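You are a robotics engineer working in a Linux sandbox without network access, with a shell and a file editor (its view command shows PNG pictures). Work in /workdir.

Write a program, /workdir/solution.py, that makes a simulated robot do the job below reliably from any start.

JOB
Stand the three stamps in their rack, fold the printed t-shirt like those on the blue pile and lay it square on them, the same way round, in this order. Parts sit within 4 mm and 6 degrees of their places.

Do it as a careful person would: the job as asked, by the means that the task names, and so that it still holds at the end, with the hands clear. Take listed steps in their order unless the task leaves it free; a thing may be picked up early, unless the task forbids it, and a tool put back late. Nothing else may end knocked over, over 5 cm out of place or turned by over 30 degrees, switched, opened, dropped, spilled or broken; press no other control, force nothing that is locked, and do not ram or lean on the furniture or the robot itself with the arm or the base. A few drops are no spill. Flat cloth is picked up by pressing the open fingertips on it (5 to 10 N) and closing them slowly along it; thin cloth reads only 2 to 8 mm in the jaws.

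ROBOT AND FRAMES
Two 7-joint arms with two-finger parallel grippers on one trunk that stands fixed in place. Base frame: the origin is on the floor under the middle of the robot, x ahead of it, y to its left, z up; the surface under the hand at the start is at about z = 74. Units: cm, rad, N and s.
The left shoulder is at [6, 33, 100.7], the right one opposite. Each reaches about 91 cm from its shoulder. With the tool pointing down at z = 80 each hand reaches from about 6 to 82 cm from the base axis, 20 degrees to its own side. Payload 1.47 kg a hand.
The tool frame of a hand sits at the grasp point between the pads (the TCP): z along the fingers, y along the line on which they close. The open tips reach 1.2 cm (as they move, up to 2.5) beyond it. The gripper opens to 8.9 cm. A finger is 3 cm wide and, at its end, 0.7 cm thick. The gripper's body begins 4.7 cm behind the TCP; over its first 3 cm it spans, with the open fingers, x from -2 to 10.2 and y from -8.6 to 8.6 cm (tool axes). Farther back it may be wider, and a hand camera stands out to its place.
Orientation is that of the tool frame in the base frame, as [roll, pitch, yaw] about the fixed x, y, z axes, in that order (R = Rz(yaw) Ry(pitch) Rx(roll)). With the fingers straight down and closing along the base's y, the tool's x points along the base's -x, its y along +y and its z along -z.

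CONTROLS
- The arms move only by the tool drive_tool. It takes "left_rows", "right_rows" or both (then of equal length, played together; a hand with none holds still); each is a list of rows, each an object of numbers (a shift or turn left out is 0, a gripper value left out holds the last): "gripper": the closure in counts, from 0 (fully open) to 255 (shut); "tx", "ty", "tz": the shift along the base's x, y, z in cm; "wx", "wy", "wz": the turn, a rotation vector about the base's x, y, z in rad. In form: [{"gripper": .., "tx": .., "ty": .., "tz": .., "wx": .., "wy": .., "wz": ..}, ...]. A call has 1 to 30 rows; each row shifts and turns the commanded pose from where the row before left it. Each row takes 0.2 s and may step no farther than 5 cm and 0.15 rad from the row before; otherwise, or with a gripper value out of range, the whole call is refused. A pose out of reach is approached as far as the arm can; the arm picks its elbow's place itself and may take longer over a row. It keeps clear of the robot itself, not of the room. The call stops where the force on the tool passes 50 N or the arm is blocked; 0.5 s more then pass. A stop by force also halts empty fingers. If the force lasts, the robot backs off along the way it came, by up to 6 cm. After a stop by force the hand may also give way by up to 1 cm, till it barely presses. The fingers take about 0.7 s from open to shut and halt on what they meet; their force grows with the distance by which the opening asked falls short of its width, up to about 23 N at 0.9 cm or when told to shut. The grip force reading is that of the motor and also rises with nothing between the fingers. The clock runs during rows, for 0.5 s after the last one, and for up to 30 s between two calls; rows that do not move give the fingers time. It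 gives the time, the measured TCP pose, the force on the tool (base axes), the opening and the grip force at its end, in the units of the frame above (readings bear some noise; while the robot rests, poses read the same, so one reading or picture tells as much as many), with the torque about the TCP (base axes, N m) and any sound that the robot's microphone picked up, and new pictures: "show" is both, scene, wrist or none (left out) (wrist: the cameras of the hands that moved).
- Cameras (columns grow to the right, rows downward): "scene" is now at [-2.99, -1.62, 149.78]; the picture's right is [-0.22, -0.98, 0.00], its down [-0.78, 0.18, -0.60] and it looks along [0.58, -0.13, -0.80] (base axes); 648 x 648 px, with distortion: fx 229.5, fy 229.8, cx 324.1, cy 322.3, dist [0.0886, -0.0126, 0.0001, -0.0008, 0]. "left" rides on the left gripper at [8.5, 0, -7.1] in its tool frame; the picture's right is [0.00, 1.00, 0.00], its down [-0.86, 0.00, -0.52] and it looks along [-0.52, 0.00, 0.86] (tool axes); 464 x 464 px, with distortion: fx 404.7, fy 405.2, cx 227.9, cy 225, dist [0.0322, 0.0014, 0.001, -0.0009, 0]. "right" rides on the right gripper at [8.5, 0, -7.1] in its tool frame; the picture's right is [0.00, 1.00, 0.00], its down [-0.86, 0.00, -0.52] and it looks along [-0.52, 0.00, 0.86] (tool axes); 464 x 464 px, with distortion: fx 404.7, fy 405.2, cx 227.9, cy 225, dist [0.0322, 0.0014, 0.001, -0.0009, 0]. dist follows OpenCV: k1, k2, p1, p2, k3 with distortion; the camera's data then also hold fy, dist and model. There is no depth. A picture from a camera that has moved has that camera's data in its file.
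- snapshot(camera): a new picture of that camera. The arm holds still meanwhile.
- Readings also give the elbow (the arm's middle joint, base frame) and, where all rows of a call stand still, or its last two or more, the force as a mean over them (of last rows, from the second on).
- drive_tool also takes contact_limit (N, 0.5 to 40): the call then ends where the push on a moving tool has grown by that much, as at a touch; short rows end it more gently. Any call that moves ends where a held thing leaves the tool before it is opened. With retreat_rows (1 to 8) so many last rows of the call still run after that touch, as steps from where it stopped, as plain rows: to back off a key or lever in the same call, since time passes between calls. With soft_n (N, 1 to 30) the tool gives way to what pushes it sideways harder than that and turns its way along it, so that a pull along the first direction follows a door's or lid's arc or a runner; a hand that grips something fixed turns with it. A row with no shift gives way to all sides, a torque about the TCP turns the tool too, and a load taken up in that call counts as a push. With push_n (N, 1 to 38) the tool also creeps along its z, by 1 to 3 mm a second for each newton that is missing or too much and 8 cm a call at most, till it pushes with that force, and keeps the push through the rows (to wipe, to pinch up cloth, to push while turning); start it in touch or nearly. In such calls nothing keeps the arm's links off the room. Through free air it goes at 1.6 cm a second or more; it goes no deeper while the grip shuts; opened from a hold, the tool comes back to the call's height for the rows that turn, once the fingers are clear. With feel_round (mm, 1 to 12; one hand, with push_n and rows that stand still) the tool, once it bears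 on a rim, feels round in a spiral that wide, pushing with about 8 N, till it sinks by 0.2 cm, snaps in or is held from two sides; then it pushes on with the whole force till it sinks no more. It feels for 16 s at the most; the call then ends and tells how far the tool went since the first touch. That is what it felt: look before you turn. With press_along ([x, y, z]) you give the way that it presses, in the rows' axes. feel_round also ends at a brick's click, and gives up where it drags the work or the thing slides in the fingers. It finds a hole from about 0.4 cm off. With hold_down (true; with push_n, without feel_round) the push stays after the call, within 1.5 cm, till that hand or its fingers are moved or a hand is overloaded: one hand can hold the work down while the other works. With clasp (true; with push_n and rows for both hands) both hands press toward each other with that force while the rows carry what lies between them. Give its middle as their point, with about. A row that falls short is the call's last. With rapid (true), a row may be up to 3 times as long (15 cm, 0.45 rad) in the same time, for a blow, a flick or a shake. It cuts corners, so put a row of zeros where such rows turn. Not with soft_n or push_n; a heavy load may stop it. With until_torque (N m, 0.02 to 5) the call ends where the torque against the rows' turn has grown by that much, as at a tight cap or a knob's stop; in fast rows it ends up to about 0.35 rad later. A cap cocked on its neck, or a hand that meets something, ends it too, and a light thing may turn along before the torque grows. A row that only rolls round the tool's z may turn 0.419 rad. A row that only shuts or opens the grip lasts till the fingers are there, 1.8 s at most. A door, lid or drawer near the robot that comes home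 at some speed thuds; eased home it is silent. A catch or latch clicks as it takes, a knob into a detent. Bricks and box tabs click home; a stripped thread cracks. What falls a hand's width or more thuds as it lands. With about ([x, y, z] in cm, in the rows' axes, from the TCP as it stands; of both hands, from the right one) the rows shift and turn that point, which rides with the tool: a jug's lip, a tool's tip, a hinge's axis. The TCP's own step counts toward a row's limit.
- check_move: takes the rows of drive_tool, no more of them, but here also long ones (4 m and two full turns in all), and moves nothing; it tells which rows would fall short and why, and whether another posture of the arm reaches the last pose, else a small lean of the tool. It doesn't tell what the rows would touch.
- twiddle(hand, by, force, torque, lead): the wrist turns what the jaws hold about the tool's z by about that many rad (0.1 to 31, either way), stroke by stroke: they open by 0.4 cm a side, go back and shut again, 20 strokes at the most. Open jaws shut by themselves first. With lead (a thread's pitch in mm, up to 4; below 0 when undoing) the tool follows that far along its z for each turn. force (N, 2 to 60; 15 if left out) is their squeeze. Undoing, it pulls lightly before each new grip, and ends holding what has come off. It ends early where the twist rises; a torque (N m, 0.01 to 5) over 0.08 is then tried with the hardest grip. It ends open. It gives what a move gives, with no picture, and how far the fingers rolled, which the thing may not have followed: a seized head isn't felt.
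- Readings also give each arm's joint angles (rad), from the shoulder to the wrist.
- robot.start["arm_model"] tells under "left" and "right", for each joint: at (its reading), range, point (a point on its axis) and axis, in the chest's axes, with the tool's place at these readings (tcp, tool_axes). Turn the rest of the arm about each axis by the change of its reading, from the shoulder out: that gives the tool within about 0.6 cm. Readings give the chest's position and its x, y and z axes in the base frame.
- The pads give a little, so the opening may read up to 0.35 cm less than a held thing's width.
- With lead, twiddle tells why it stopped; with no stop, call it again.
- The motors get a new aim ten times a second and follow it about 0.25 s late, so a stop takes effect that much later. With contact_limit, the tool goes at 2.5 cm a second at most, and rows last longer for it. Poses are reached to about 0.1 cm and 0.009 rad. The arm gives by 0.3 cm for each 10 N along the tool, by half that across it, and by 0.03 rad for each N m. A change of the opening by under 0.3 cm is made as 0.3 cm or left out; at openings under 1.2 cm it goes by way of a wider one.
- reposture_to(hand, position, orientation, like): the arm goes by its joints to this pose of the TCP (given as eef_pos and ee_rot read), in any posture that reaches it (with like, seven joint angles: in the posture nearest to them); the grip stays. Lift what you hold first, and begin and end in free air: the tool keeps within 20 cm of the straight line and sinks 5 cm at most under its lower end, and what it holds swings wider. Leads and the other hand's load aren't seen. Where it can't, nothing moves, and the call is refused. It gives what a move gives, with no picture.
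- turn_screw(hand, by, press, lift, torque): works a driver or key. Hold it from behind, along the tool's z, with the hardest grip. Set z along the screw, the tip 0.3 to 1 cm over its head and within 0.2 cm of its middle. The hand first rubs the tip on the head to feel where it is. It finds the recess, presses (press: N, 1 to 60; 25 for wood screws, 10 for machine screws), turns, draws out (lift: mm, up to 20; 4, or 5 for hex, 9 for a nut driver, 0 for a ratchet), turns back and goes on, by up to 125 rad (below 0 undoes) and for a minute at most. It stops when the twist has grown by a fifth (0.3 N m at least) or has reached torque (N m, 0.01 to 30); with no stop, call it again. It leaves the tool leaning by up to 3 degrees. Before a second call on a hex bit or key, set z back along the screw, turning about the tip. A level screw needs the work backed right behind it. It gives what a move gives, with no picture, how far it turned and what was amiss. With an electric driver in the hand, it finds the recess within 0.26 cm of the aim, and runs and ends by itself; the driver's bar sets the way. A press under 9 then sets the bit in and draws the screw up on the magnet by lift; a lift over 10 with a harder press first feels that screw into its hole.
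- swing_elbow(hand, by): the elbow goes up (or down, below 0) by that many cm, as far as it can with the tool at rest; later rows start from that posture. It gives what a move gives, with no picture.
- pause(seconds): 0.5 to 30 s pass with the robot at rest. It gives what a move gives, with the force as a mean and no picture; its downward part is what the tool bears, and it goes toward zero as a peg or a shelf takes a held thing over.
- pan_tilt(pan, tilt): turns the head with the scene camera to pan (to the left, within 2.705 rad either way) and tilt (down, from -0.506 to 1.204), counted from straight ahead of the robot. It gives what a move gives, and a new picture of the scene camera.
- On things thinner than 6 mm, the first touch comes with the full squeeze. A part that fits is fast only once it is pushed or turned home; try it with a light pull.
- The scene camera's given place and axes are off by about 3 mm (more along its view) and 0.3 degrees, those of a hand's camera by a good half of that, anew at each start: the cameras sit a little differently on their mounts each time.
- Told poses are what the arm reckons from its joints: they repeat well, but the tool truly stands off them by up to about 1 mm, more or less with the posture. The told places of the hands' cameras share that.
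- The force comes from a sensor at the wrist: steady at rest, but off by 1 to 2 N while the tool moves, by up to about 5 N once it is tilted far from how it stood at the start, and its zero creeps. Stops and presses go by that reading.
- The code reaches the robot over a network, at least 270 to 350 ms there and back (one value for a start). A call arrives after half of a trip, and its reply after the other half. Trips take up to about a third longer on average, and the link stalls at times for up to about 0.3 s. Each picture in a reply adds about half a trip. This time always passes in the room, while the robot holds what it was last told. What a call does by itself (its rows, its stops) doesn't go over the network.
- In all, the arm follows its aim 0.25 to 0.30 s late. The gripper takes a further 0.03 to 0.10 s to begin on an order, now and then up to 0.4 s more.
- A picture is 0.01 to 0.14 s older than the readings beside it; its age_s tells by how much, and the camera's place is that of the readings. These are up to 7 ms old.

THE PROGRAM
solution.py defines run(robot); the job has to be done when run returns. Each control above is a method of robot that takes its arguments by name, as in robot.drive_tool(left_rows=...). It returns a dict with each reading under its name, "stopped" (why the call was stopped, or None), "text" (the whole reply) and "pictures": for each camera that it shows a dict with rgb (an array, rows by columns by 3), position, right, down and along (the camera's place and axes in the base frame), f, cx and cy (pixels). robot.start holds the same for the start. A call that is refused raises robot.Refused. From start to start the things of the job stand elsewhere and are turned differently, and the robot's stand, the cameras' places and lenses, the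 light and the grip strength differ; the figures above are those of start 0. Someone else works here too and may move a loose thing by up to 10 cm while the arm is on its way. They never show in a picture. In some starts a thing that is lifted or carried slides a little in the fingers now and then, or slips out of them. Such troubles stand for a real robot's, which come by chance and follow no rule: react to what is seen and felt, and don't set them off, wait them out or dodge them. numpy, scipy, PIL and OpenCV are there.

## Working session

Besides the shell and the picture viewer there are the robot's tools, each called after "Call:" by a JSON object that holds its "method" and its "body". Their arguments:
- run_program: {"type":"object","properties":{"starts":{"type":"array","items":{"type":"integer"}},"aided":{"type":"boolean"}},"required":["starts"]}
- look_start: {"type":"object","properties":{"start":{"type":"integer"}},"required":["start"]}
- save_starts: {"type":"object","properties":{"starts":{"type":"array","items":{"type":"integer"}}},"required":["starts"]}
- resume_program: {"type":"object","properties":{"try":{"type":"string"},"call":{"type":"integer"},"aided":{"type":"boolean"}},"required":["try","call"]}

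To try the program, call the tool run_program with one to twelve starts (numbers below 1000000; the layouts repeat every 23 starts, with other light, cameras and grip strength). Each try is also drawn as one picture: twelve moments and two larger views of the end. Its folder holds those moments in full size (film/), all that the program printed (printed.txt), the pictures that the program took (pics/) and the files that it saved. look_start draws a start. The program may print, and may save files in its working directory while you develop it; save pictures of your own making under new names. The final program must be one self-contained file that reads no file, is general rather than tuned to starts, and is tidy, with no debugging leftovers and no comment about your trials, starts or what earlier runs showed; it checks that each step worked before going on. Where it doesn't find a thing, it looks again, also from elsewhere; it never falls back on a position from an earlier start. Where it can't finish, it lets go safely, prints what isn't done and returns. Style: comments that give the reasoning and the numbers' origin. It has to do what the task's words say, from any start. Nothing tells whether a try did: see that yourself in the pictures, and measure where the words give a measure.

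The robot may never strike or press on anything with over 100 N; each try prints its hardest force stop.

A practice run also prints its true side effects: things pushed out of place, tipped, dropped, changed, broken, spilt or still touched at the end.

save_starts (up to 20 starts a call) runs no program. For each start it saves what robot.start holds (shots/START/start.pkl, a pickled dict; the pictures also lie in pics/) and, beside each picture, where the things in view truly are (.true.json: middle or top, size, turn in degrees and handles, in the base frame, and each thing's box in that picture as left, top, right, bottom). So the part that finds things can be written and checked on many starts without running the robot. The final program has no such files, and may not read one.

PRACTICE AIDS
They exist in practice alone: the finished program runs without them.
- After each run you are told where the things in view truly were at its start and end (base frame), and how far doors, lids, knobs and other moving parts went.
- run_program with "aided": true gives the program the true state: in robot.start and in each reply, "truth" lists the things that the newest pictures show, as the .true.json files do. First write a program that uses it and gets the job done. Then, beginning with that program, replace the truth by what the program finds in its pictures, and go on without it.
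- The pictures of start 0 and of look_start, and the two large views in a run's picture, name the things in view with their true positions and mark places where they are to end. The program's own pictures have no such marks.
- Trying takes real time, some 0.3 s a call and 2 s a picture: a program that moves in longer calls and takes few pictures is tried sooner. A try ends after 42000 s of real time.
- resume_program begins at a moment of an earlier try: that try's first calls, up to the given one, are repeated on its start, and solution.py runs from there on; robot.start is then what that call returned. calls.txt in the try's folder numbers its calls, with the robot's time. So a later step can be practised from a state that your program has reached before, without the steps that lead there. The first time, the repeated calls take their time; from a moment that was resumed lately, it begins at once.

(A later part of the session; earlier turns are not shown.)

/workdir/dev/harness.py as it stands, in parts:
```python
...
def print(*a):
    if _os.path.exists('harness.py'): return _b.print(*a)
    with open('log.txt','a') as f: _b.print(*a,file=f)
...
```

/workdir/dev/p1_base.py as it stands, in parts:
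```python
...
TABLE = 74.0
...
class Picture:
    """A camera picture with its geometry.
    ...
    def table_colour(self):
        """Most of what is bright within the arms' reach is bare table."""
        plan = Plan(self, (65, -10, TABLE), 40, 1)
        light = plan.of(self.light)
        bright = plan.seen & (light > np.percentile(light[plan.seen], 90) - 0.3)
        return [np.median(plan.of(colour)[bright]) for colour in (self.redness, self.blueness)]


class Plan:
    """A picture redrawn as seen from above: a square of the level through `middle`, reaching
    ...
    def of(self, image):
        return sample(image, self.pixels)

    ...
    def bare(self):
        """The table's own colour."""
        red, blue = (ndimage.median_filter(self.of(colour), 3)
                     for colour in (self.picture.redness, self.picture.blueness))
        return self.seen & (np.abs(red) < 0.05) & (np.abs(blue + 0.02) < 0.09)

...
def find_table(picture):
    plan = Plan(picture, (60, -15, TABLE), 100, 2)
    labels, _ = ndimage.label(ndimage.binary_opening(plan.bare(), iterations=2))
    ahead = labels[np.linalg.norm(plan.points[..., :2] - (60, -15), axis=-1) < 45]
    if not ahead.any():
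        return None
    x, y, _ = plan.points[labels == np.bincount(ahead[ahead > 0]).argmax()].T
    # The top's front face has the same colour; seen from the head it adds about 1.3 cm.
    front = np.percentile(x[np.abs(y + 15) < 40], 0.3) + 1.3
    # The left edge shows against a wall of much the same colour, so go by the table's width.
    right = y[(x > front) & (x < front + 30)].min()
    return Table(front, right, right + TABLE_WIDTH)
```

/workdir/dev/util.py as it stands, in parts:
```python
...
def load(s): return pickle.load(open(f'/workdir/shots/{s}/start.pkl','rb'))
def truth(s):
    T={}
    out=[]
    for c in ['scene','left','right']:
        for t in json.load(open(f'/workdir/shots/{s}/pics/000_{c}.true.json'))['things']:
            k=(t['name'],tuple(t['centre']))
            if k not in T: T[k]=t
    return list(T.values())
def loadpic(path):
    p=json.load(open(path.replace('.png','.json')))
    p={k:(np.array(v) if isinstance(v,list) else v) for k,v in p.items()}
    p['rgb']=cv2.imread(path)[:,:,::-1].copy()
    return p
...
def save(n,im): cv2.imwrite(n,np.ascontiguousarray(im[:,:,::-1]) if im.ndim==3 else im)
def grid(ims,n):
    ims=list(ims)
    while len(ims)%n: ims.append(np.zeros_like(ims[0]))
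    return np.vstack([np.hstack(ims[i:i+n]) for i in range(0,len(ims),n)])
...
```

```bash
cd /workdir/dev && cat p3_see.py p4_fold.py e5.py harness.py mock.py
```

```text
# ----------------------------------------------------------------------- seeing shirts

PRINT_RADIUS = 6.6


class Shirt:
    """A shirt's outline, folded or not, in its own axes: the origin is the middle of the print,
    x runs towards the collar and y across."""

    def __init__(self, plan, shape, print_middle):
        self.whole = not (plan.grown(shape, 0.5) & ~plan.seen).any()
        self.area = shape.sum() / plan.scale ** 2
        self.middle = plan.points[shape].mean(axis=0)
        rim = plan.points[shape & ~ndimage.binary_erosion(shape)]
        self.place = Place(*print_middle, self.axis_of(rim - print_middle))
        self.points, self.rim = self.place.to_own(plan.points[shape]), self.place.to_own(rim)

    @staticmethod
    def axis_of(rim):
        """Hem, seams and folds are straight and square to each other, so along the right axes
        the outline's points heap up at a few values."""
        def heaping(yaw):
            counts = [np.histogram(values, 800, (-40, 40))[0].astype(float)
                      for values in (rim @ spin([0, 0, yaw]))[:, :2].T]
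            return np.sum(ndimage.gaussian_filter1d(counts, 4) ** 2)
        return max(np.arange(0, 90, 0.25), key=heaping)

    def point_collar(self, yaw):
        """Of the four ways that the axes may point, take the one nearest to `yaw`."""
        turn = 90 * round((yaw - self.place.yaw) / 90)
        self.place = self.place._replace(yaw=self.place.yaw + turn)
        self.points, self.rim = (part @ spin([0, 0, turn]) for part in (self.points, self.rim))
        return self

    def span(self, axis, at, breadth=0.5):
        """Where the cloth begins and ends along an axis, at `at` on the other one."""
        values = self.points[np.abs(self.points[:, 1 - axis] - at) < breadth, axis]
        if not len(values):
            raise Trouble("the t-shirt does not have the shape that it should")
        return values.min(), values.max()

    @property
    def box(self):
        """The lowest and the highest x and y."""
        return self.points[:, :2].min(axis=0), self.points[:, :2].max(axis=0)

    @property
    def size(self):
        return self.box[1] - self.box[0]


def find_shirts(picture, middle, radius, scale):
    """The blue shapes with a print on them that lie at the level of `middle`, largest first."""
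    plan = Plan(picture, middle, radius, scale)
    blue = plan.cloth()
    labels, count = ndimage.label(ndimage.binary_opening(blue))
    shirts = []
    for label in range(1, count + 1):
        shape = labels == label
        if shape.sum() < 150 * plan.scale ** 2:  # half the blue of a folded shirt
            continue
        # On a folded shirt the print reaches the fold, so it is no hole in the blue. Take the
        # disc within the blue's hull that holds least blue.
        hull = np.zeros(shape.shape, np.uint8)
        fill_hull(hull, np.argwhere(shape)[:, ::-1])
        dots = (hull > 0) & plan.seen & ~blue
        density = ndimage.gaussian_filter(dots.astype(float), PRINT_RADIUS / 2 * plan.scale)
        if density.max() < 0.45:  # the dots cover three quarters of the print
            continue
        middle = plan.points[np.unravel_index(density.argmax(), density.shape)]
        for _ in range(3):
            disc = np.linalg.norm(plan.points - middle, axis=-1) < PRINT_RADIUS + 1
            middle = plan.points[disc & dots].mean(axis=0)
        shirts.append(Shirt(plan, ndimage.binary_fill_holes(shape | (disc & (hull > 0))), middle))
    return sorted(shirts, key=lambda shirt: -shirt.area)


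# ----------------------------------------------------------------------------- folding

class ShirtJob:
    """Folds the t-shirt as it lies, print up, and lays it on the pile."""

    CLOTH = TABLE + 0.4  # top of the flat shirt
    ACROSS = -90  # the shirt's yaw for folding: collar to the right, hem to the left
    SIDE_PINCH = 3.5
    SIDE_LEAN = 40
    MID_PINCH = 8.5
    MID_LEAN = 45

    def __init__(self, arms, table, rack):
        self.arms, self.table, self.rack = arms, table, rack
        self.shirt = self.pile = None

    def run(self):
        self.find_both()
        self.turn_across()
        for side in (-1, 1):
            self.fold_side(side)
        self.lay_on_pile()

    def find_both(self):
        for hand in HANDS:
            self.arms.park(hand)
        shirts = find_shirts(self.arms.picture("scene"), (62, -30, self.CLOTH), 75, 2)
        self.shirt, self.pile = shirts[:2]
        self.shirt.point_collar(bearing(self.shirt.place.pos - self.shirt.middle))
        self.pile.point_collar(bearing(self.pile.middle - self.pile.place.pos))
        self.pile = self.measure(self.pile.place._replace(z=TABLE + 4.1), 42, 180)
        self.shirt = self.measure(self.shirt.place, 56, -90)

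    def measure(self, place, distance=56, yaw=-90):
        self.arms.park("left")
        if self.arms.opening("right") < FULL_OPENING - 0.5:
            self.arms.set_fingers(["right"], FULL_OPENING)
        aim = place.to_base((-1.5 if distance > 50 else 4, 0, 0))
        shirts = find_shirts(self.arms.look_down("right", aim, distance, yaw), aim, 42, 6)
        shirt = min(shirts, key=lambda shirt: np.linalg.norm(shirt.place.pos - place.pos))
        shirt.point_collar(place.yaw)
        note('shirt', shirt.place, shirt.area, shirt.box, shirt.whole, [shirt.span(1, x) for x in ((-25, -15, -6, 4, 12) if shirt.size[0] > 42 else (-4, 4, 12))])  #DEV
        return shirt

    # Turning

    def turn_across(self):
        for _ in range(4):
            turn = wrap(self.ACROSS - self.shirt.place.yaw)
            if abs(turn) < 7:
                return
            goal = self.next_place(turn / np.ceil(abs(turn) / 52), turn)
            self.slide(goal)
            self.shirt = self.measure(goal)

    def sliding_places(self, goal, count):
        start = self.shirt.place
        pivot = np.array([-5.0, 0, 0])
        places = []
        for share in np.linspace(0, 1, count):
            yaw = start.yaw + share * (goal.yaw - start.yaw)
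            middle = (1 - share) * start.to_base(pivot) + share * goal.to_base(pivot)
            places.append(Place(*(middle - spin([0, 0, yaw]) @ pivot), yaw))
        return places

    def next_place(self, turn, whole_turn):
        start, front = self.shirt.place, self.table.front
        final = Place(np.clip(60, front + 18.5, front + 27), -17.0, start.z, self.ACROSS)
        wanted = self.sliding_places(final, round(whole_turn / turn) + 1)[1]
        obstacles = cKDTree(np.concatenate([self.rack.to_base(ring(*RACK[:2], 0, 0))[:, 0],
                                            self.pile.place.to_base(self.pile.rim)])[:, :2])
        rim = self.shirt.rim[::6]

        def cost(shift):
            swept = np.concatenate([place.to_base(rim) for place
                                    in self.sliding_places(wanted.shifted(shift), 9)[1:]])
            gap = obstacles.query(swept[:, :2], distance_upper_bound=5)[0].min()
            overhang = front - swept[:, 0].min()
            return (np.hypot(1.5 * shift[0], shift[1]) + 6 * max(0, 2.5 - gap)
                    + 6 * max(0, overhang - 7.5))

        shift = min(product(np.arange(-8, 7.0), np.arange(-12, 9.0), [0]), key=cost)
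        note('next place', wanted, shift, cost(shift))  #DEV
        return wanted.shifted(shift)

    def pressing_spots(self, places):
        shirt = self.shirt
        grid = np.array(list(product(np.arange(-26, 14.0, 2), np.arange(-16, 17.0, 2), [0])))
        grid = grid[(cKDTree(shirt.points).query(grid)[0] < 0.5) & (cKDTree(shirt.rim).query(grid)[0] > 4.5)]
        tracks = np.stack([place.to_base(grid) for place in places], axis=1)
        usable = {hand: [index for index, track in enumerate(tracks)
                         if track[:, 0].min() > self.table.front + 5
                         and all(stretch(hand, tips_at(spot, tool(0))) < MAX_STRETCH - 0.5 for spot in track)]
                  for hand in HANDS}
        from_rim = np.linalg.norm(grid[:, None] - shirt.rim[::10], axis=-1)

        def cost(pair):
            left, right = tracks[pair[0]], tracks[pair[1]]
            gaps = [np.linalg.norm((spot[:, None] - np.linspace(SHOULDER[hand], other, 12, axis=1))[..., :2], axis=-1).min()
                    for spot, hand, other in ((left, "right", right), (right, "left", left))]
            return np.mean(from_rim[list(pair)].min(axis=0) ** 3) ** (1 / 3) + 10 * max(0, 21 - min(gaps))

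        pair = min(product(usable["left"], usable["right"]), key=cost)
        note('spots', grid[list(pair)], cost(pair))  #DEV
        return dict(zip(HANDS, grid[list(pair)]))

    def slide(self, goal):
        arms = self.arms
        places = self.sliding_places(goal, 7)
        spots = self.pressing_spots(places[::2])
        paths = {hand: [tips_at(place.to_base(spot), tool(180 + place.yaw - places[3].yaw), 7.0, 1.9)
                        for place in places] for hand, spot in spots.items()}
        self.come_down_on({hand: path[0] for hand, path in paths.items()})
        arms.follow({hand: [raised(way, arms.pose(hand).pos[2] - way.pos[2], way.step)
                            for way in [path[0]] * 4 + path[1:]] for hand, path in paths.items()}, push_n=4)
        arms.rise(HANDS, 16)

    def come_down_on(self, ways):
        for hand in ("right", "left"):
            if hand in ways:
                self.arms.travel(hand, raised(ways[hand], 14))
        self.arms.follow({hand: [raised(way, 2.5), raised(way, 0.25, step=1.2)] for hand, way in ways.items()})

    def pinch(self, ways):
        arms = self.arms
        self.come_down_on(ways)
        opening = max(way.opening for way in ways.values())
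        widths = [opening] * 3 + list(np.linspace(opening, 0, int(opening / 0.45) + 1)[1:]) + [0]
        arms.follow({hand: [arms.pose(hand)._replace(opening=width) for width in widths] for hand in ways}, push_n=7, show="wrist")

    def fold_side(self, side):
        arms, shirt = self.arms, self.shirt
        line = side * (self.pile.size[1] / 2 - 0.5)
        line = side * 8.9
        hem, shoulder = shirt.span(0, line)
        spots = {"left": shirt.place.to_base((hem + 2.8, line, 0)), "right": shirt.place.to_base((shoulder - 2.8, line, 0))}
        rots = {"left": tool(shirt.place.yaw + 180), "right": tool(shirt.place.yaw)}
        outward = spin([0, 0, shirt.place.yaw]) @ [0, side, 0]
        self.pinch({hand: tips_at(spots[hand], rots[hand], self.SIDE_PINCH) for hand in HANDS})

        def follow(*corners):
            arms.follow({hand: [tips_at(spots[hand] + out * outward + (0, 0, up),
                                        spin(lean * np.cross((0, 0, 1), outward)) @ rots[hand], opening, step)
                                for out, up, lean, opening, step in corners] for hand in HANDS}, show="both")
            show_truth(arms)  #DEV
        lean = self.SIDE_LEAN if side < 0 else 0
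        top = 17.3 - self.SIDE_PINCH / 2
        end = 2.0 if side < 0 else 0.5
        follow((-0.5, 2, 0, 0, 1), (-3, 8, 0, 0, 2.2), (-8, 13, 0, 0, 2.5), (-12, top, 0, 0, 2.5), (-13, top, 0, 0, 1))
        follow((-9, top - 1.3, 0, 0, 2.2), (-4.5, 11, lean / 4, 0, 2), (-1, 6.5, lean / 2, 0, 2), (end - 0.3, 2.5, lean, 0, 1.5), (end, 0.9, lean, 0, 1))
        back = np.tan(np.radians(lean))
        follow((end, 0.9, lean, 2.2, 1), (end + 3 * back, 3.9, lean, 2.2, 1.5), (end + 6 * back, 14, 0, 2.2, 4))
        self.shirt = self.measure(shirt.place._replace(z=TABLE + 0.8))

    def lay_on_pile(self):
        arms, shirt, pile = self.arms, self.shirt, self.pile
        fold = shirt.box[0][0] + 21.3
        spot = shirt.place.to_base((fold, np.mean(shirt.span(1, fold)), 0))
        spot[2] = TABLE + 0.9
        rot = tool(shirt.place.yaw + 180)
        arms.travel("left", Waypoint(np.array([spot[0] - 12, spot[1] + 33, 97]), tool(-70, 35), FULL_OPENING))  #DEV
        self.pinch({"right": tips_at(spot, rot, self.MID_PINCH)})

        def follow(*ways):
            arms.move("right", *ways, show="both")
            show_truth(arms)  #DEV
        hang = 23.2 - self.MID_PINCH / 2
        high = pile.place.z + hang + 2.5
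        follow(tips_at(spot + (0, 0, 2), rot, 0, 1), tips_at((*spot[:2], high), rot, 0, 2.2))
        arms.picture("left")  #DEV
        near, far = pile.box[0][0], pile.box[1][0]
        middle = np.mean(pile.span(1, 4))

        def over_pile(x, up, lean, opening=0, step=1.8):
            return tips_at(pile.place.to_base((x, middle, up)), tool(pile.place.yaw + 180, -lean), opening, step)
        lean = self.MID_LEAN
        first = next(l for l in range(0, 50, 5) if stretch("right", over_pile(far - 1, hang + 2.5, l)) < MAX_STRETCH - 1)
        follow(over_pile(far - 1, hang + 2.5, first, step=3))
        arc = [over_pile(far - 1 - (far - 1 - near - 3) * np.sin(np.radians(a)), 1.2 + (hang - 1.7) * np.cos(np.radians(a)),
                         first + (lean - first) * a / 90) for a in (0, 20, 40, 60, 75, 90)]
        follow(*arc[:3])
        follow(*arc[3:])
        back = np.tan(np.radians(lean))
        follow(over_pile(near + 3, 1.2, lean, 1.5), over_pile(near + 3, 1.6, lean, 3), over_pile(near + 3 - 5 * back, 6.6, lean, 3, 1.5), over_pile(near + 3 - 7 * back, 16, 0, 3, 4))
        self.measure(pile.place._replace(z=pile.place.z + 2), 42, 180)
VAR={43.52:(3.5,40,8.5,45),43.8:(2.5,0,5,45),43.85:(3.5,0,6.5,20),49.49:(2.5,40,3.5,45),56.43:(4.5,30,8.5,55),38.06:(1.8,20,5,0)}
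def run(robot):
    robot=Spy(robot)
    arms=Arms(robot)
    J=ShirtJob; J.SIDE_PINCH,J.SIDE_LEAN,J.MID_PINCH,J.MID_LEAN=VAR[min(VAR,key=lambda k:abs(k-robot.start['left_eef_pos'][0]))]
    for h in HANDS: arms.park(h)
    arms.reading=robot.pan_tilt(pan=-0.15,tilt=0.93)
    table=find_table(arms.picture('scene')); note('table',table)
    sj=StampJob(arms,table)
    try: sj.run()
    except Trouble as e: print('TROUBLE',e)
    print('SHIRT')
    j=ShirtJob(arms,table,sj.rack); j.run()
    side_views(arms,j.pile.place,(70,290))


import time as _time
_T0=_time.time()
import os as _os, builtins as _b
def print(*a):
    if _os.path.exists('harness.py'): return _b.print(*a)
    with open('log.txt','a') as f: _b.print(*a,file=f)
def _fmt(a):
    if isinstance(a,str): return a
    try: return str(np.round(np.array(a,float),2).tolist())
    except Exception: return str(a)
def note(*a): print('   #',*map(_fmt,a))
class Spy:
    def __init__(s,r): s._r=r; s.start=r.start; s.Refused=r.Refused; s.n=0; s.truth=r.start.get('truth'); s.log=[]
    def __getattr__(s,name):
        f=getattr(s._r,name)
        def g(**k):
            try: L=f(**k)
            except s.Refused as e:
                print('REFUSED',name,e,{a:_fmt(b) for a,b in k.items() if 'rows' not in a}); raise
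            s.n+=1
            if L.get('truth'): s.truth=L['truth']
            hs=[h for h in HANDS if h+'_rows' in k or k.get('hand')==h]
            extra=[l for l in L['text'].split('\n') if l.split(':')[0] not in s.start and 'joints allow' not in l and not l.startswith('pictures') and 'mean force' not in l and l!='taken']
            if 't' in L and 'left_eef_pos' in L:
                print(f"@{s.n} [{L['t']:.0f}|{_time.time()-_T0:.0f}] {name[:5]}",*[f"{h[0]}:{L[h+'_eef_pos']} F{L[h+'_wrist_force']} w{L[h+'_gripper_width']} e{np.round(L[h+'_elbow']).astype(int).tolist()} j{np.round(L[h+'_joint angles'],1).tolist()}" for h in hs],*list(L.get('pictures',{})),'|'.join(extra)[:230])
                s.state={a:b for a,b in L.items() if a not in('pictures','text','truth')}
            else: print(f"@{s.n} {name}",*list(L.get('pictures',{})),'|'.join(extra)[:230])
            for c,p in L.get('pictures',{}).items():
                s.log.append((s.n,c,np.round(p['position'],2).tolist(),getattr(s,'state',None),L.get('truth')))
                import pickle; pickle.dump(s.log,open('log.pkl','wb'))
            return L
        return g
def show_truth(arms):
    for t in arms.robot.truth or []:
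        if t['name'].startswith('printed'): print('   T',t['centre'],t['top_z'],t['own_corners'],t['neck'],t['lies_open'],{k:v for k,v in t.items() if k not in('name','box','corners','centre','top_z','own_corners','neck','lies_open')})
def side_views(arms,place,yaws=(90,180,270)):
    for y in yaws:
        try:
            rot=tool(place.yaw+y,12 if y!=180 else -8); aim=place.to_base((4,0,1)); view=rot@[-.52,0,.86]
            arms.travel('right',Waypoint(aim-34*view-rot@CAMERA_ON_TOOL,rot)); arms.picture('right')
        except Trouble as e: print(e)
# kinematic mock: replays saved pictures to catch plain coding errors in the shirt part
from util import *
import sys,copy
exec(''.join(open(f).read() for f in ('p1_base.py','p2_stamps.py','p3_see.py','p4_fold.py','harness.py')))
class Fake:
    class Refused(Exception): pass
    truth=None
    def __init__(s,n): s.start=load(n); s.st={k:v for k,v in s.start.items() if k!='pictures'}; s.worst=0
    def rep(s): return dict(s.st,pictures={},text='',stopped=None)
    def chk(s,h):
        w=Waypoint(np.array(s.st[h+'_eef_pos']),Rotation.from_euler('xyz',s.st[h+'_ee_rot']).as_matrix())
        if stretch(h,w)>63.2 or abs(wrist_roll(h,w))>160: print('   !!',h,w.pos.round(1),round(stretch(h,w),1),round(wrist_roll(h,w)))
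    def drive_tool(s,**k):
        for h in HANDS:
            for r in k.get(h+'_rows',[]):
                s.st[h+'_eef_pos']=np.add(s.st[h+'_eef_pos'],[r['tx'],r['ty'],r['tz']])
                s.st[h+'_ee_rot']=(Rotation.from_rotvec([r['wx'],r['wy'],r['wz']])*Rotation.from_euler('xyz',s.st[h+'_ee_rot'])).as_euler('xyz')
                if 'gripper' in r: s.st[h+'_gripper_width']=max(.35,8.9*(1-r['gripper']/255))
                s.chk(h)
        return s.rep()
    def check_move(s,**k): return {'text':''}
    def reposture_to(s,hand,position,orientation,like): s.st[hand+'_eef_pos']=position; s.st[hand+'_ee_rot']=orientation; s.chk(hand); return s.rep()
    def snapshot(s,camera): return {'pictures':{camera:s.start['pictures'][camera]}}
P=Picture(loadpic(sorted(glob.glob('../runs/006_start16/pics/*right.png'))[-1]),Picture(load(16)['pictures']['right']).table_colour())
FLAT=find_shirts(P,(55,-15,74.4),40,6)[0].point_collar(-90)
for n in map(int,sys.argv[1:]):
    print('start',n); f=Fake(n); arms=Arms(f); T=truth(n); sc=arms.picture('scene'); f.start=load(n); tb=find_table(sc)
    t=[t for t in T if t['name']=='stamp rack'][0]; c=[t for t in T if t['name'].startswith('printed')][0]['centre']
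    j=ShirtJob(arms,tb,Place(*t['centre'][:2],74,t['yaw']))
    j.pile=[s for s in find_shirts(sc,(60,-40,78.1),70,2) if s.middle[1]<c[1]-25][0].point_collar(0)
    def measure(place,*a,**k):
        s=copy.copy(FLAT); s.place=place; return s
    j.measure=measure; j.shirt=measure(Place(c[0]+4.6,c[1],74.4,0)); j.find_both=lambda:None
    j.run()
```

View /workdir/start0/pics/000_scene.png

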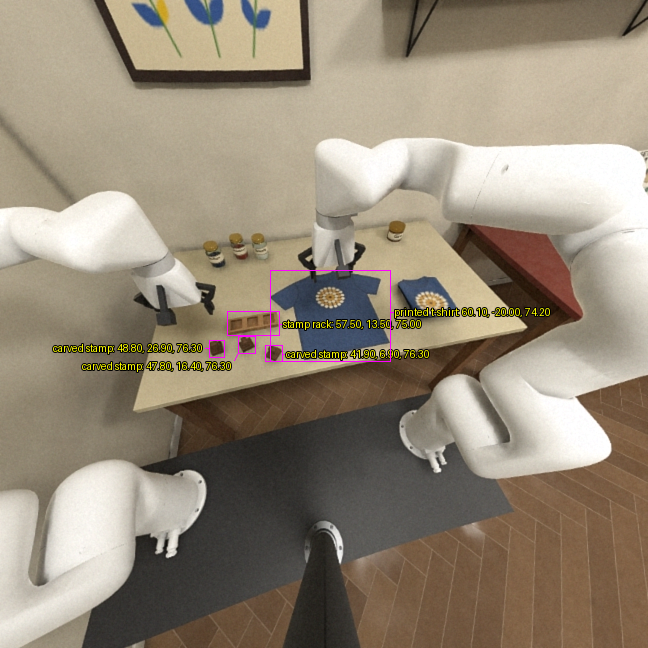

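```bash
cd /workdir && ls runs && cat dev/util.py dev/sheet.py dev/e4.py && python3 -c "
import json
print(json.dumps(json.load(open([f for f in __import__('glob').glob('shots/0/**/*scene*.true.json',recursive=True)][0])))[:3500])"; nproc; free -g
```

```text
002_start1
004_start0
005_start15
006_start12
006_start16
007_start11
007_start12
007_start16
007_start5
import numpy as np, cv2, pickle, json, glob
def load(s): return pickle.load(open(f'/workdir/shots/{s}/start.pkl','rb'))
def truth(s):
    T={}
    out=[]
    for c in ['scene','left','right']:
        for t in json.load(open(f'/workdir/shots/{s}/pics/000_{c}.true.json'))['things']:
            k=(t['name'],tuple(t['centre']))
            if k not in T: T[k]=t
    return list(T.values())
def loadpic(path):
    p=json.load(open(path.replace('.png','.json')))
    p={k:(np.array(v) if isinstance(v,list) else v) for k,v in p.items()}
    p['rgb']=cv2.imread(path)[:,:,::-1].copy()
    return p
def project(p,P):
    P=np.asarray(P,float)-p['position']
    z=P@p['along']; x=P@p['right']/z; y=P@p['down']/z
    k1,k2,p1,p2,k3=p['dist']; r2=x*x+y*y
    g=1+k1*r2+k2*r2*r2+k3*r2**3
    xd=x*g+2*p1*x*y+p2*(r2+2*x*x); yd=y*g+p1*(r2+2*y*y)+2*p2*x*y
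    uv=np.stack([p['f']*xd+p['cx'],p['fy']*yd+p['cy']],-1)
    uv[(z<=0)|(r2>4)]=-1000
    return uv
def ortho(p,x0,x1,y0,y1,z,s):
    xs=x1-(np.arange(int((x1-x0)*s))+.5)/s; ys=y1-(np.arange(int((y1-y0)*s))+.5)/s
    X,Y=np.meshgrid(xs,ys,indexing='ij')
    uv=project(p,np.stack([X,Y,np.full_like(X,z)],-1)).astype(np.float32)
    return cv2.remap(p['rgb'],uv[...,0],uv[...,1],cv2.INTER_CUBIC)
def save(n,im): cv2.imwrite(n,np.ascontiguousarray(im[:,:,::-1]) if im.ndim==3 else im)
def grid(ims,n):
    ims=list(ims)
    while len(ims)%n: ims.append(np.zeros_like(ims[0]))
    return np.vstack([np.hstack(ims[i:i+n]) for i in range(0,len(ims),n)])
def runpics(run):
    """[(call no, camera, pic dict, state, truth)]"""
    R=glob.glob(f'/workdir/runs/{run}')[0]
    log=pickle.load(open(R+'/log.pkl','rb')); out=[]
    fs={c:[f for f in sorted(glob.glob(R+f'/pics/*_{c}.png')) if '/000_' not in f] for c in ('left','right','scene')}
    for n,c,pos,st,tr in log: out.append((n,c,fs[c].pop(0),st,tr))
    return R,out
import sys,os
from util import *
# usage: sheet.py run cams(s,l,r) [from to] [size]
run=sorted(glob.glob('/workdir/runs/*'))[-1] if sys.argv[1]=='-' else glob.glob(f'/workdir/runs/{sys.argv[1]}*')[0]
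cams=sys.argv[2]; a=int(sys.argv[3]) if len(sys.argv)>3 else 1; b=int(sys.argv[4]) if len(sys.argv)>4 else 999
S=int(sys.argv[5]) if len(sys.argv)>5 else 260; n=int(sys.argv[6]) if len(sys.argv)>6 else 6
ims=[]
for f in sorted(glob.glob(run+'/pics/*.png')):
    k,c=os.path.basename(f)[:-4].split('_')[:2]
    if c[0] not in cams or not a<=int(k)<=b: continue
    p=loadpic(f); im=p['rgb']
    if c=='scene':
        s=int(run.split('start')[-1].split('_')[0])%23
        t=[t for t in truth(s) if t['name'].startswith('printed')][0]['centre']
        u,v=project(p,np.array([[t[0]-3,t[1]-5,78]]))[0].astype(int)
        im=im[max(0,v-100):v+100,max(0,u-100):u+100]
    im=cv2.resize(im,(S,S),interpolation=cv2.INTER_AREA if im.shape[0]>S else cv2.INTER_CUBIC)
    im=(255*(im/255.)**0.75).astype(np.uint8)
    cv2.putText(im,k+c[0],(3,16),0,.55,(255,0,0),2); ims.append(im)
save('/workdir/dev/a.png',grid(ims,min(n,len(ims)))); print(run,len(ims))
def run(robot):
    robot=Spy(robot)
    arms=Arms(robot)
    for h in HANDS: arms.park(h)
    arms.reading=robot.pan_tilt(pan=-0.15,tilt=0.93)
    table=find_table(arms.picture('scene')); note('table',table)
    try: StampJob(arms,table).run()
    except Trouble as e: print('TROUBLE',e)
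    arms.park('left'); arms.picture('scene')
{"time_s": 0.0, "things": [{"name": "stamp rack", "centre": [57.5, 13.5, 75.0], "size": [6.6, 19.2, 2.0], "yaw": 180.0, "tilt": 0, "foot_top_z": [74.0, 76.0], "box": [227, 311, 279, 335]}, {"name": "carved stamp", "centre": [41.9, 6.9, 76.3], "size": [4.6, 4.0, 4.6], "yaw": 143.0, "tilt": 0, "foot_top_z": [74.0, 78.6], "box": [265, 345, 282, 361]}, {"name": "carved stamp", "centre": [48.8, 26.9, 76.3], "size": [4.6, 4.0, 4.6], "yaw": -168.0, "tilt": 0, "foot_top_z": [74.0, 78.6], "box": [209, 340, 224, 357]}, {"name": "carved stamp", "centre": [47.8, 16.4, 76.3], "size": [4.6, 4.0, 4.6], "yaw": 112.0, "tilt": 0, "foot_top_z": [74.0, 78.6], "box": [238, 336, 255, 353]}, {"name": "printed t-shirt", "centre": [60.1, -20.0, 74.2], "corners": [[71.6, 5.2, 74.3], [37.0, -3.3, 74.2], [37.0, -36.6, 74.2], [71.6, -45.2, 74.3]], "top_z": 74.8, "own_corners": [[37.0, -3.3, 74.2], [37.0, -36.6, 74.2], [71.6, -45.2, 74.3], [71.6, 5.2, 74.3]], "lies_open": 1.0, "neck": [80.4, -20.0, 74.2], "box": [270, 270, 390, 361]}]}
2
               total        used        free      shared  buff/cache   available
Mem:               3           0           3           0           0           3
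Swap:              0           0           0
```

```bash
cd /workdir/dev && cat t3.py && cat > t6.py <<'EOF'
from util import *
exec(''.join(open(f).read() for f in ('p1_base.py','p2_stamps.py','p3_see.py','harness.py')))
ims=[]
for r in ('007_start11','007_start12','007_start16','007_start5'):
    n=int(r.split('start')[1])
    f=[f for f in sorted(glob.glob(f'../runs/{r}/pics/*scene.png')) if '/000_' not in f][0]
    d=loadpic(f); P=Picture(d,Picture(load(n)['pictures']['scene']).table_colour())
    print(r,find_table(P),[t['centre'] for t in truth(n) if t['name'].startswith('printed')])
    plan=Plan(P,(60,-15,TABLE),100,2)
    im=np.dstack([plan.of(d['rgb'][...,k].astype(np.float32)) for k in range(3)]).astype(np.uint8)
    b=im.copy(); b[plan.bare(),1]=255
    ims+=[np.ascontiguousarray(x.transpose(1,0,2)[::-1,::-1][100:330]) for x in (im,b)]
save('a.png',grid(ims,4))
EOF
python3 t6.py
```

```text
from util import *
import sys
exec(open('p1_base.py').read()+open('p2_stamps.py').read()+open('harness.py').read())
def pics(run,cam='left'):
    R,L=runpics(run); tc=Picture(loadpic(R+f'/pics/000_{cam}.png')).table_colour()
    for n,c,f,st,tr in L:
        if c!=cam: continue
        d=loadpic(f); P=Picture(d,tc); P.rgb=d['rgb']; pose=None
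        if cam!='scene':
            pose=Waypoint(np.array(st[cam+'_eef_pos']),Rotation.from_euler('xyz',st[cam+'_ee_rot']).as_matrix()); P.hide_fingers(pose,st[cam+'_gripper_width'])
        yield n,P,pose,st,tr
def draw(P,*ms):
    im=(255*(P.rgb/255.)**.7).astype(np.uint8).copy()
    for m,col in zip(ms,((0,255,0),(255,0,0))):
        for u,v in P.project(m[::2,0]):
            if 0<=u<463 and 0<=v<463: im[int(round(v)),int(round(u))]=col
    return im
if __name__=='__main__':
  ims=[]
  for run in ('007_start5','007_start11','007_start12','007_start16'):
    k=0;kk=0; print(run)
    for n,P,pose,st,tr in pics(run):
        t=[t for t in tr if t['name']=='stamp rack'][0]; rack=Place(*t['centre'][:2],74,t['yaw'])
        S=[Place(*t['centre'][:2],t['centre'][2]-2.3,t['yaw']) for t in tr if t['name']=='carved stamp']
        if st['left_gripper_force']>10:
            k+=1
            if k>5: continue
            h=min(S,key=lambda s:np.linalg.norm(s.pos-pose.pos))
            m=rack_marks(P,rack,S); m=m[np.linalg.norm(m[:,0,:2]-h.pos[:2],axis=1)<8]
            r,f=fit_edges(P,rack,m,0.5); s,g=fit_stamp(P,h,0.4)
            r2=rack.shifted([2,1.5,0]); f2=fit_edges(P,r2,m+[2,1.5,0],0.5)[1]
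            note(n,'rack',(r.pos-rack.pos)[:2]@pose.rot[:2,:2],f,f2,'stamp',(s.pos-h.pos)[:2]@pose.rot[:2,:2],g,'inhand',((s.pos-pose.pos)@pose.rot))
            if k in (2,4): ims.append(draw(P,rack_marks(P,r,S),stamp_marks(P,s))[60:360,60:400])
  save('a.png',grid(ims,4))
007_start11 Table(front=np.float64(43.3), right=np.float64(-109.0), left=np.float64(31.0)) [[70.1, -30.0, 74.2]]
007_start12 Table(front=np.float64(42.8), right=np.float64(-110.0), left=np.float64(30.0)) [[70.1, -30.0, 74.2]]
007_start16 Table(front=np.float64(33.3), right=np.float64(-102.0), left=np.float64(38.0)) [[60.1, -20.0, 74.2]]
007_start5 Table(front=np.float64(37.8), right=np.float64(-92.0), left=np.float64(48.0)) [[65.1, -10.0, 74.2]]
```

View /workdir/dev/a.png

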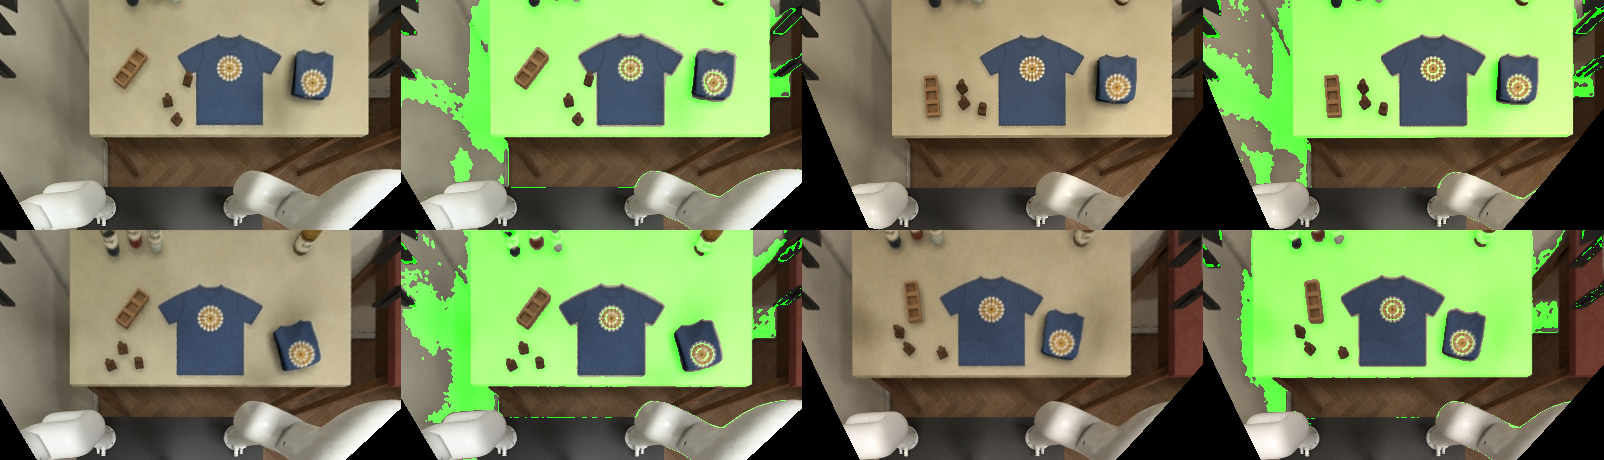

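```bash
cd /workdir/dev && python3 - <<'EOF'
s=open('p1_base.py').read()
s=s.replace('''    # The left edge shows against a wall of much the same colour, so go by the table's width.
    right = y[(x > front) & (x < front + 30)].min()''','''    # The walls have much the table's colour. Only the front right corner shows against the
    # floor, so the left edge goes by the table's width.
    right = y[(x > front) & (x < front + 8)].min()''')
open('p1_base.py','w').write(s)
EOF
python3 t6.py; cat p1_base.py p2_stamps.py harness.py e4.py > ../solution.py
```

```text
007_start11 Table(front=np.float64(43.3), right=np.float64(-99.0), left=np.float64(41.0)) [[70.1, -30.0, 74.2]]
007_start12 Table(front=np.float64(42.8), right=np.float64(-99.5), left=np.float64(40.5)) [[70.1, -30.0, 74.2]]
007_start16 Table(front=np.float64(33.3), right=np.float64(-90.0), left=np.float64(50.0)) [[60.1, -20.0, 74.2]]
007_start5 Table(front=np.float64(37.8), right=np.float64(-79.0), left=np.float64(61.0)) [[65.1, -10.0, 74.2]]
```

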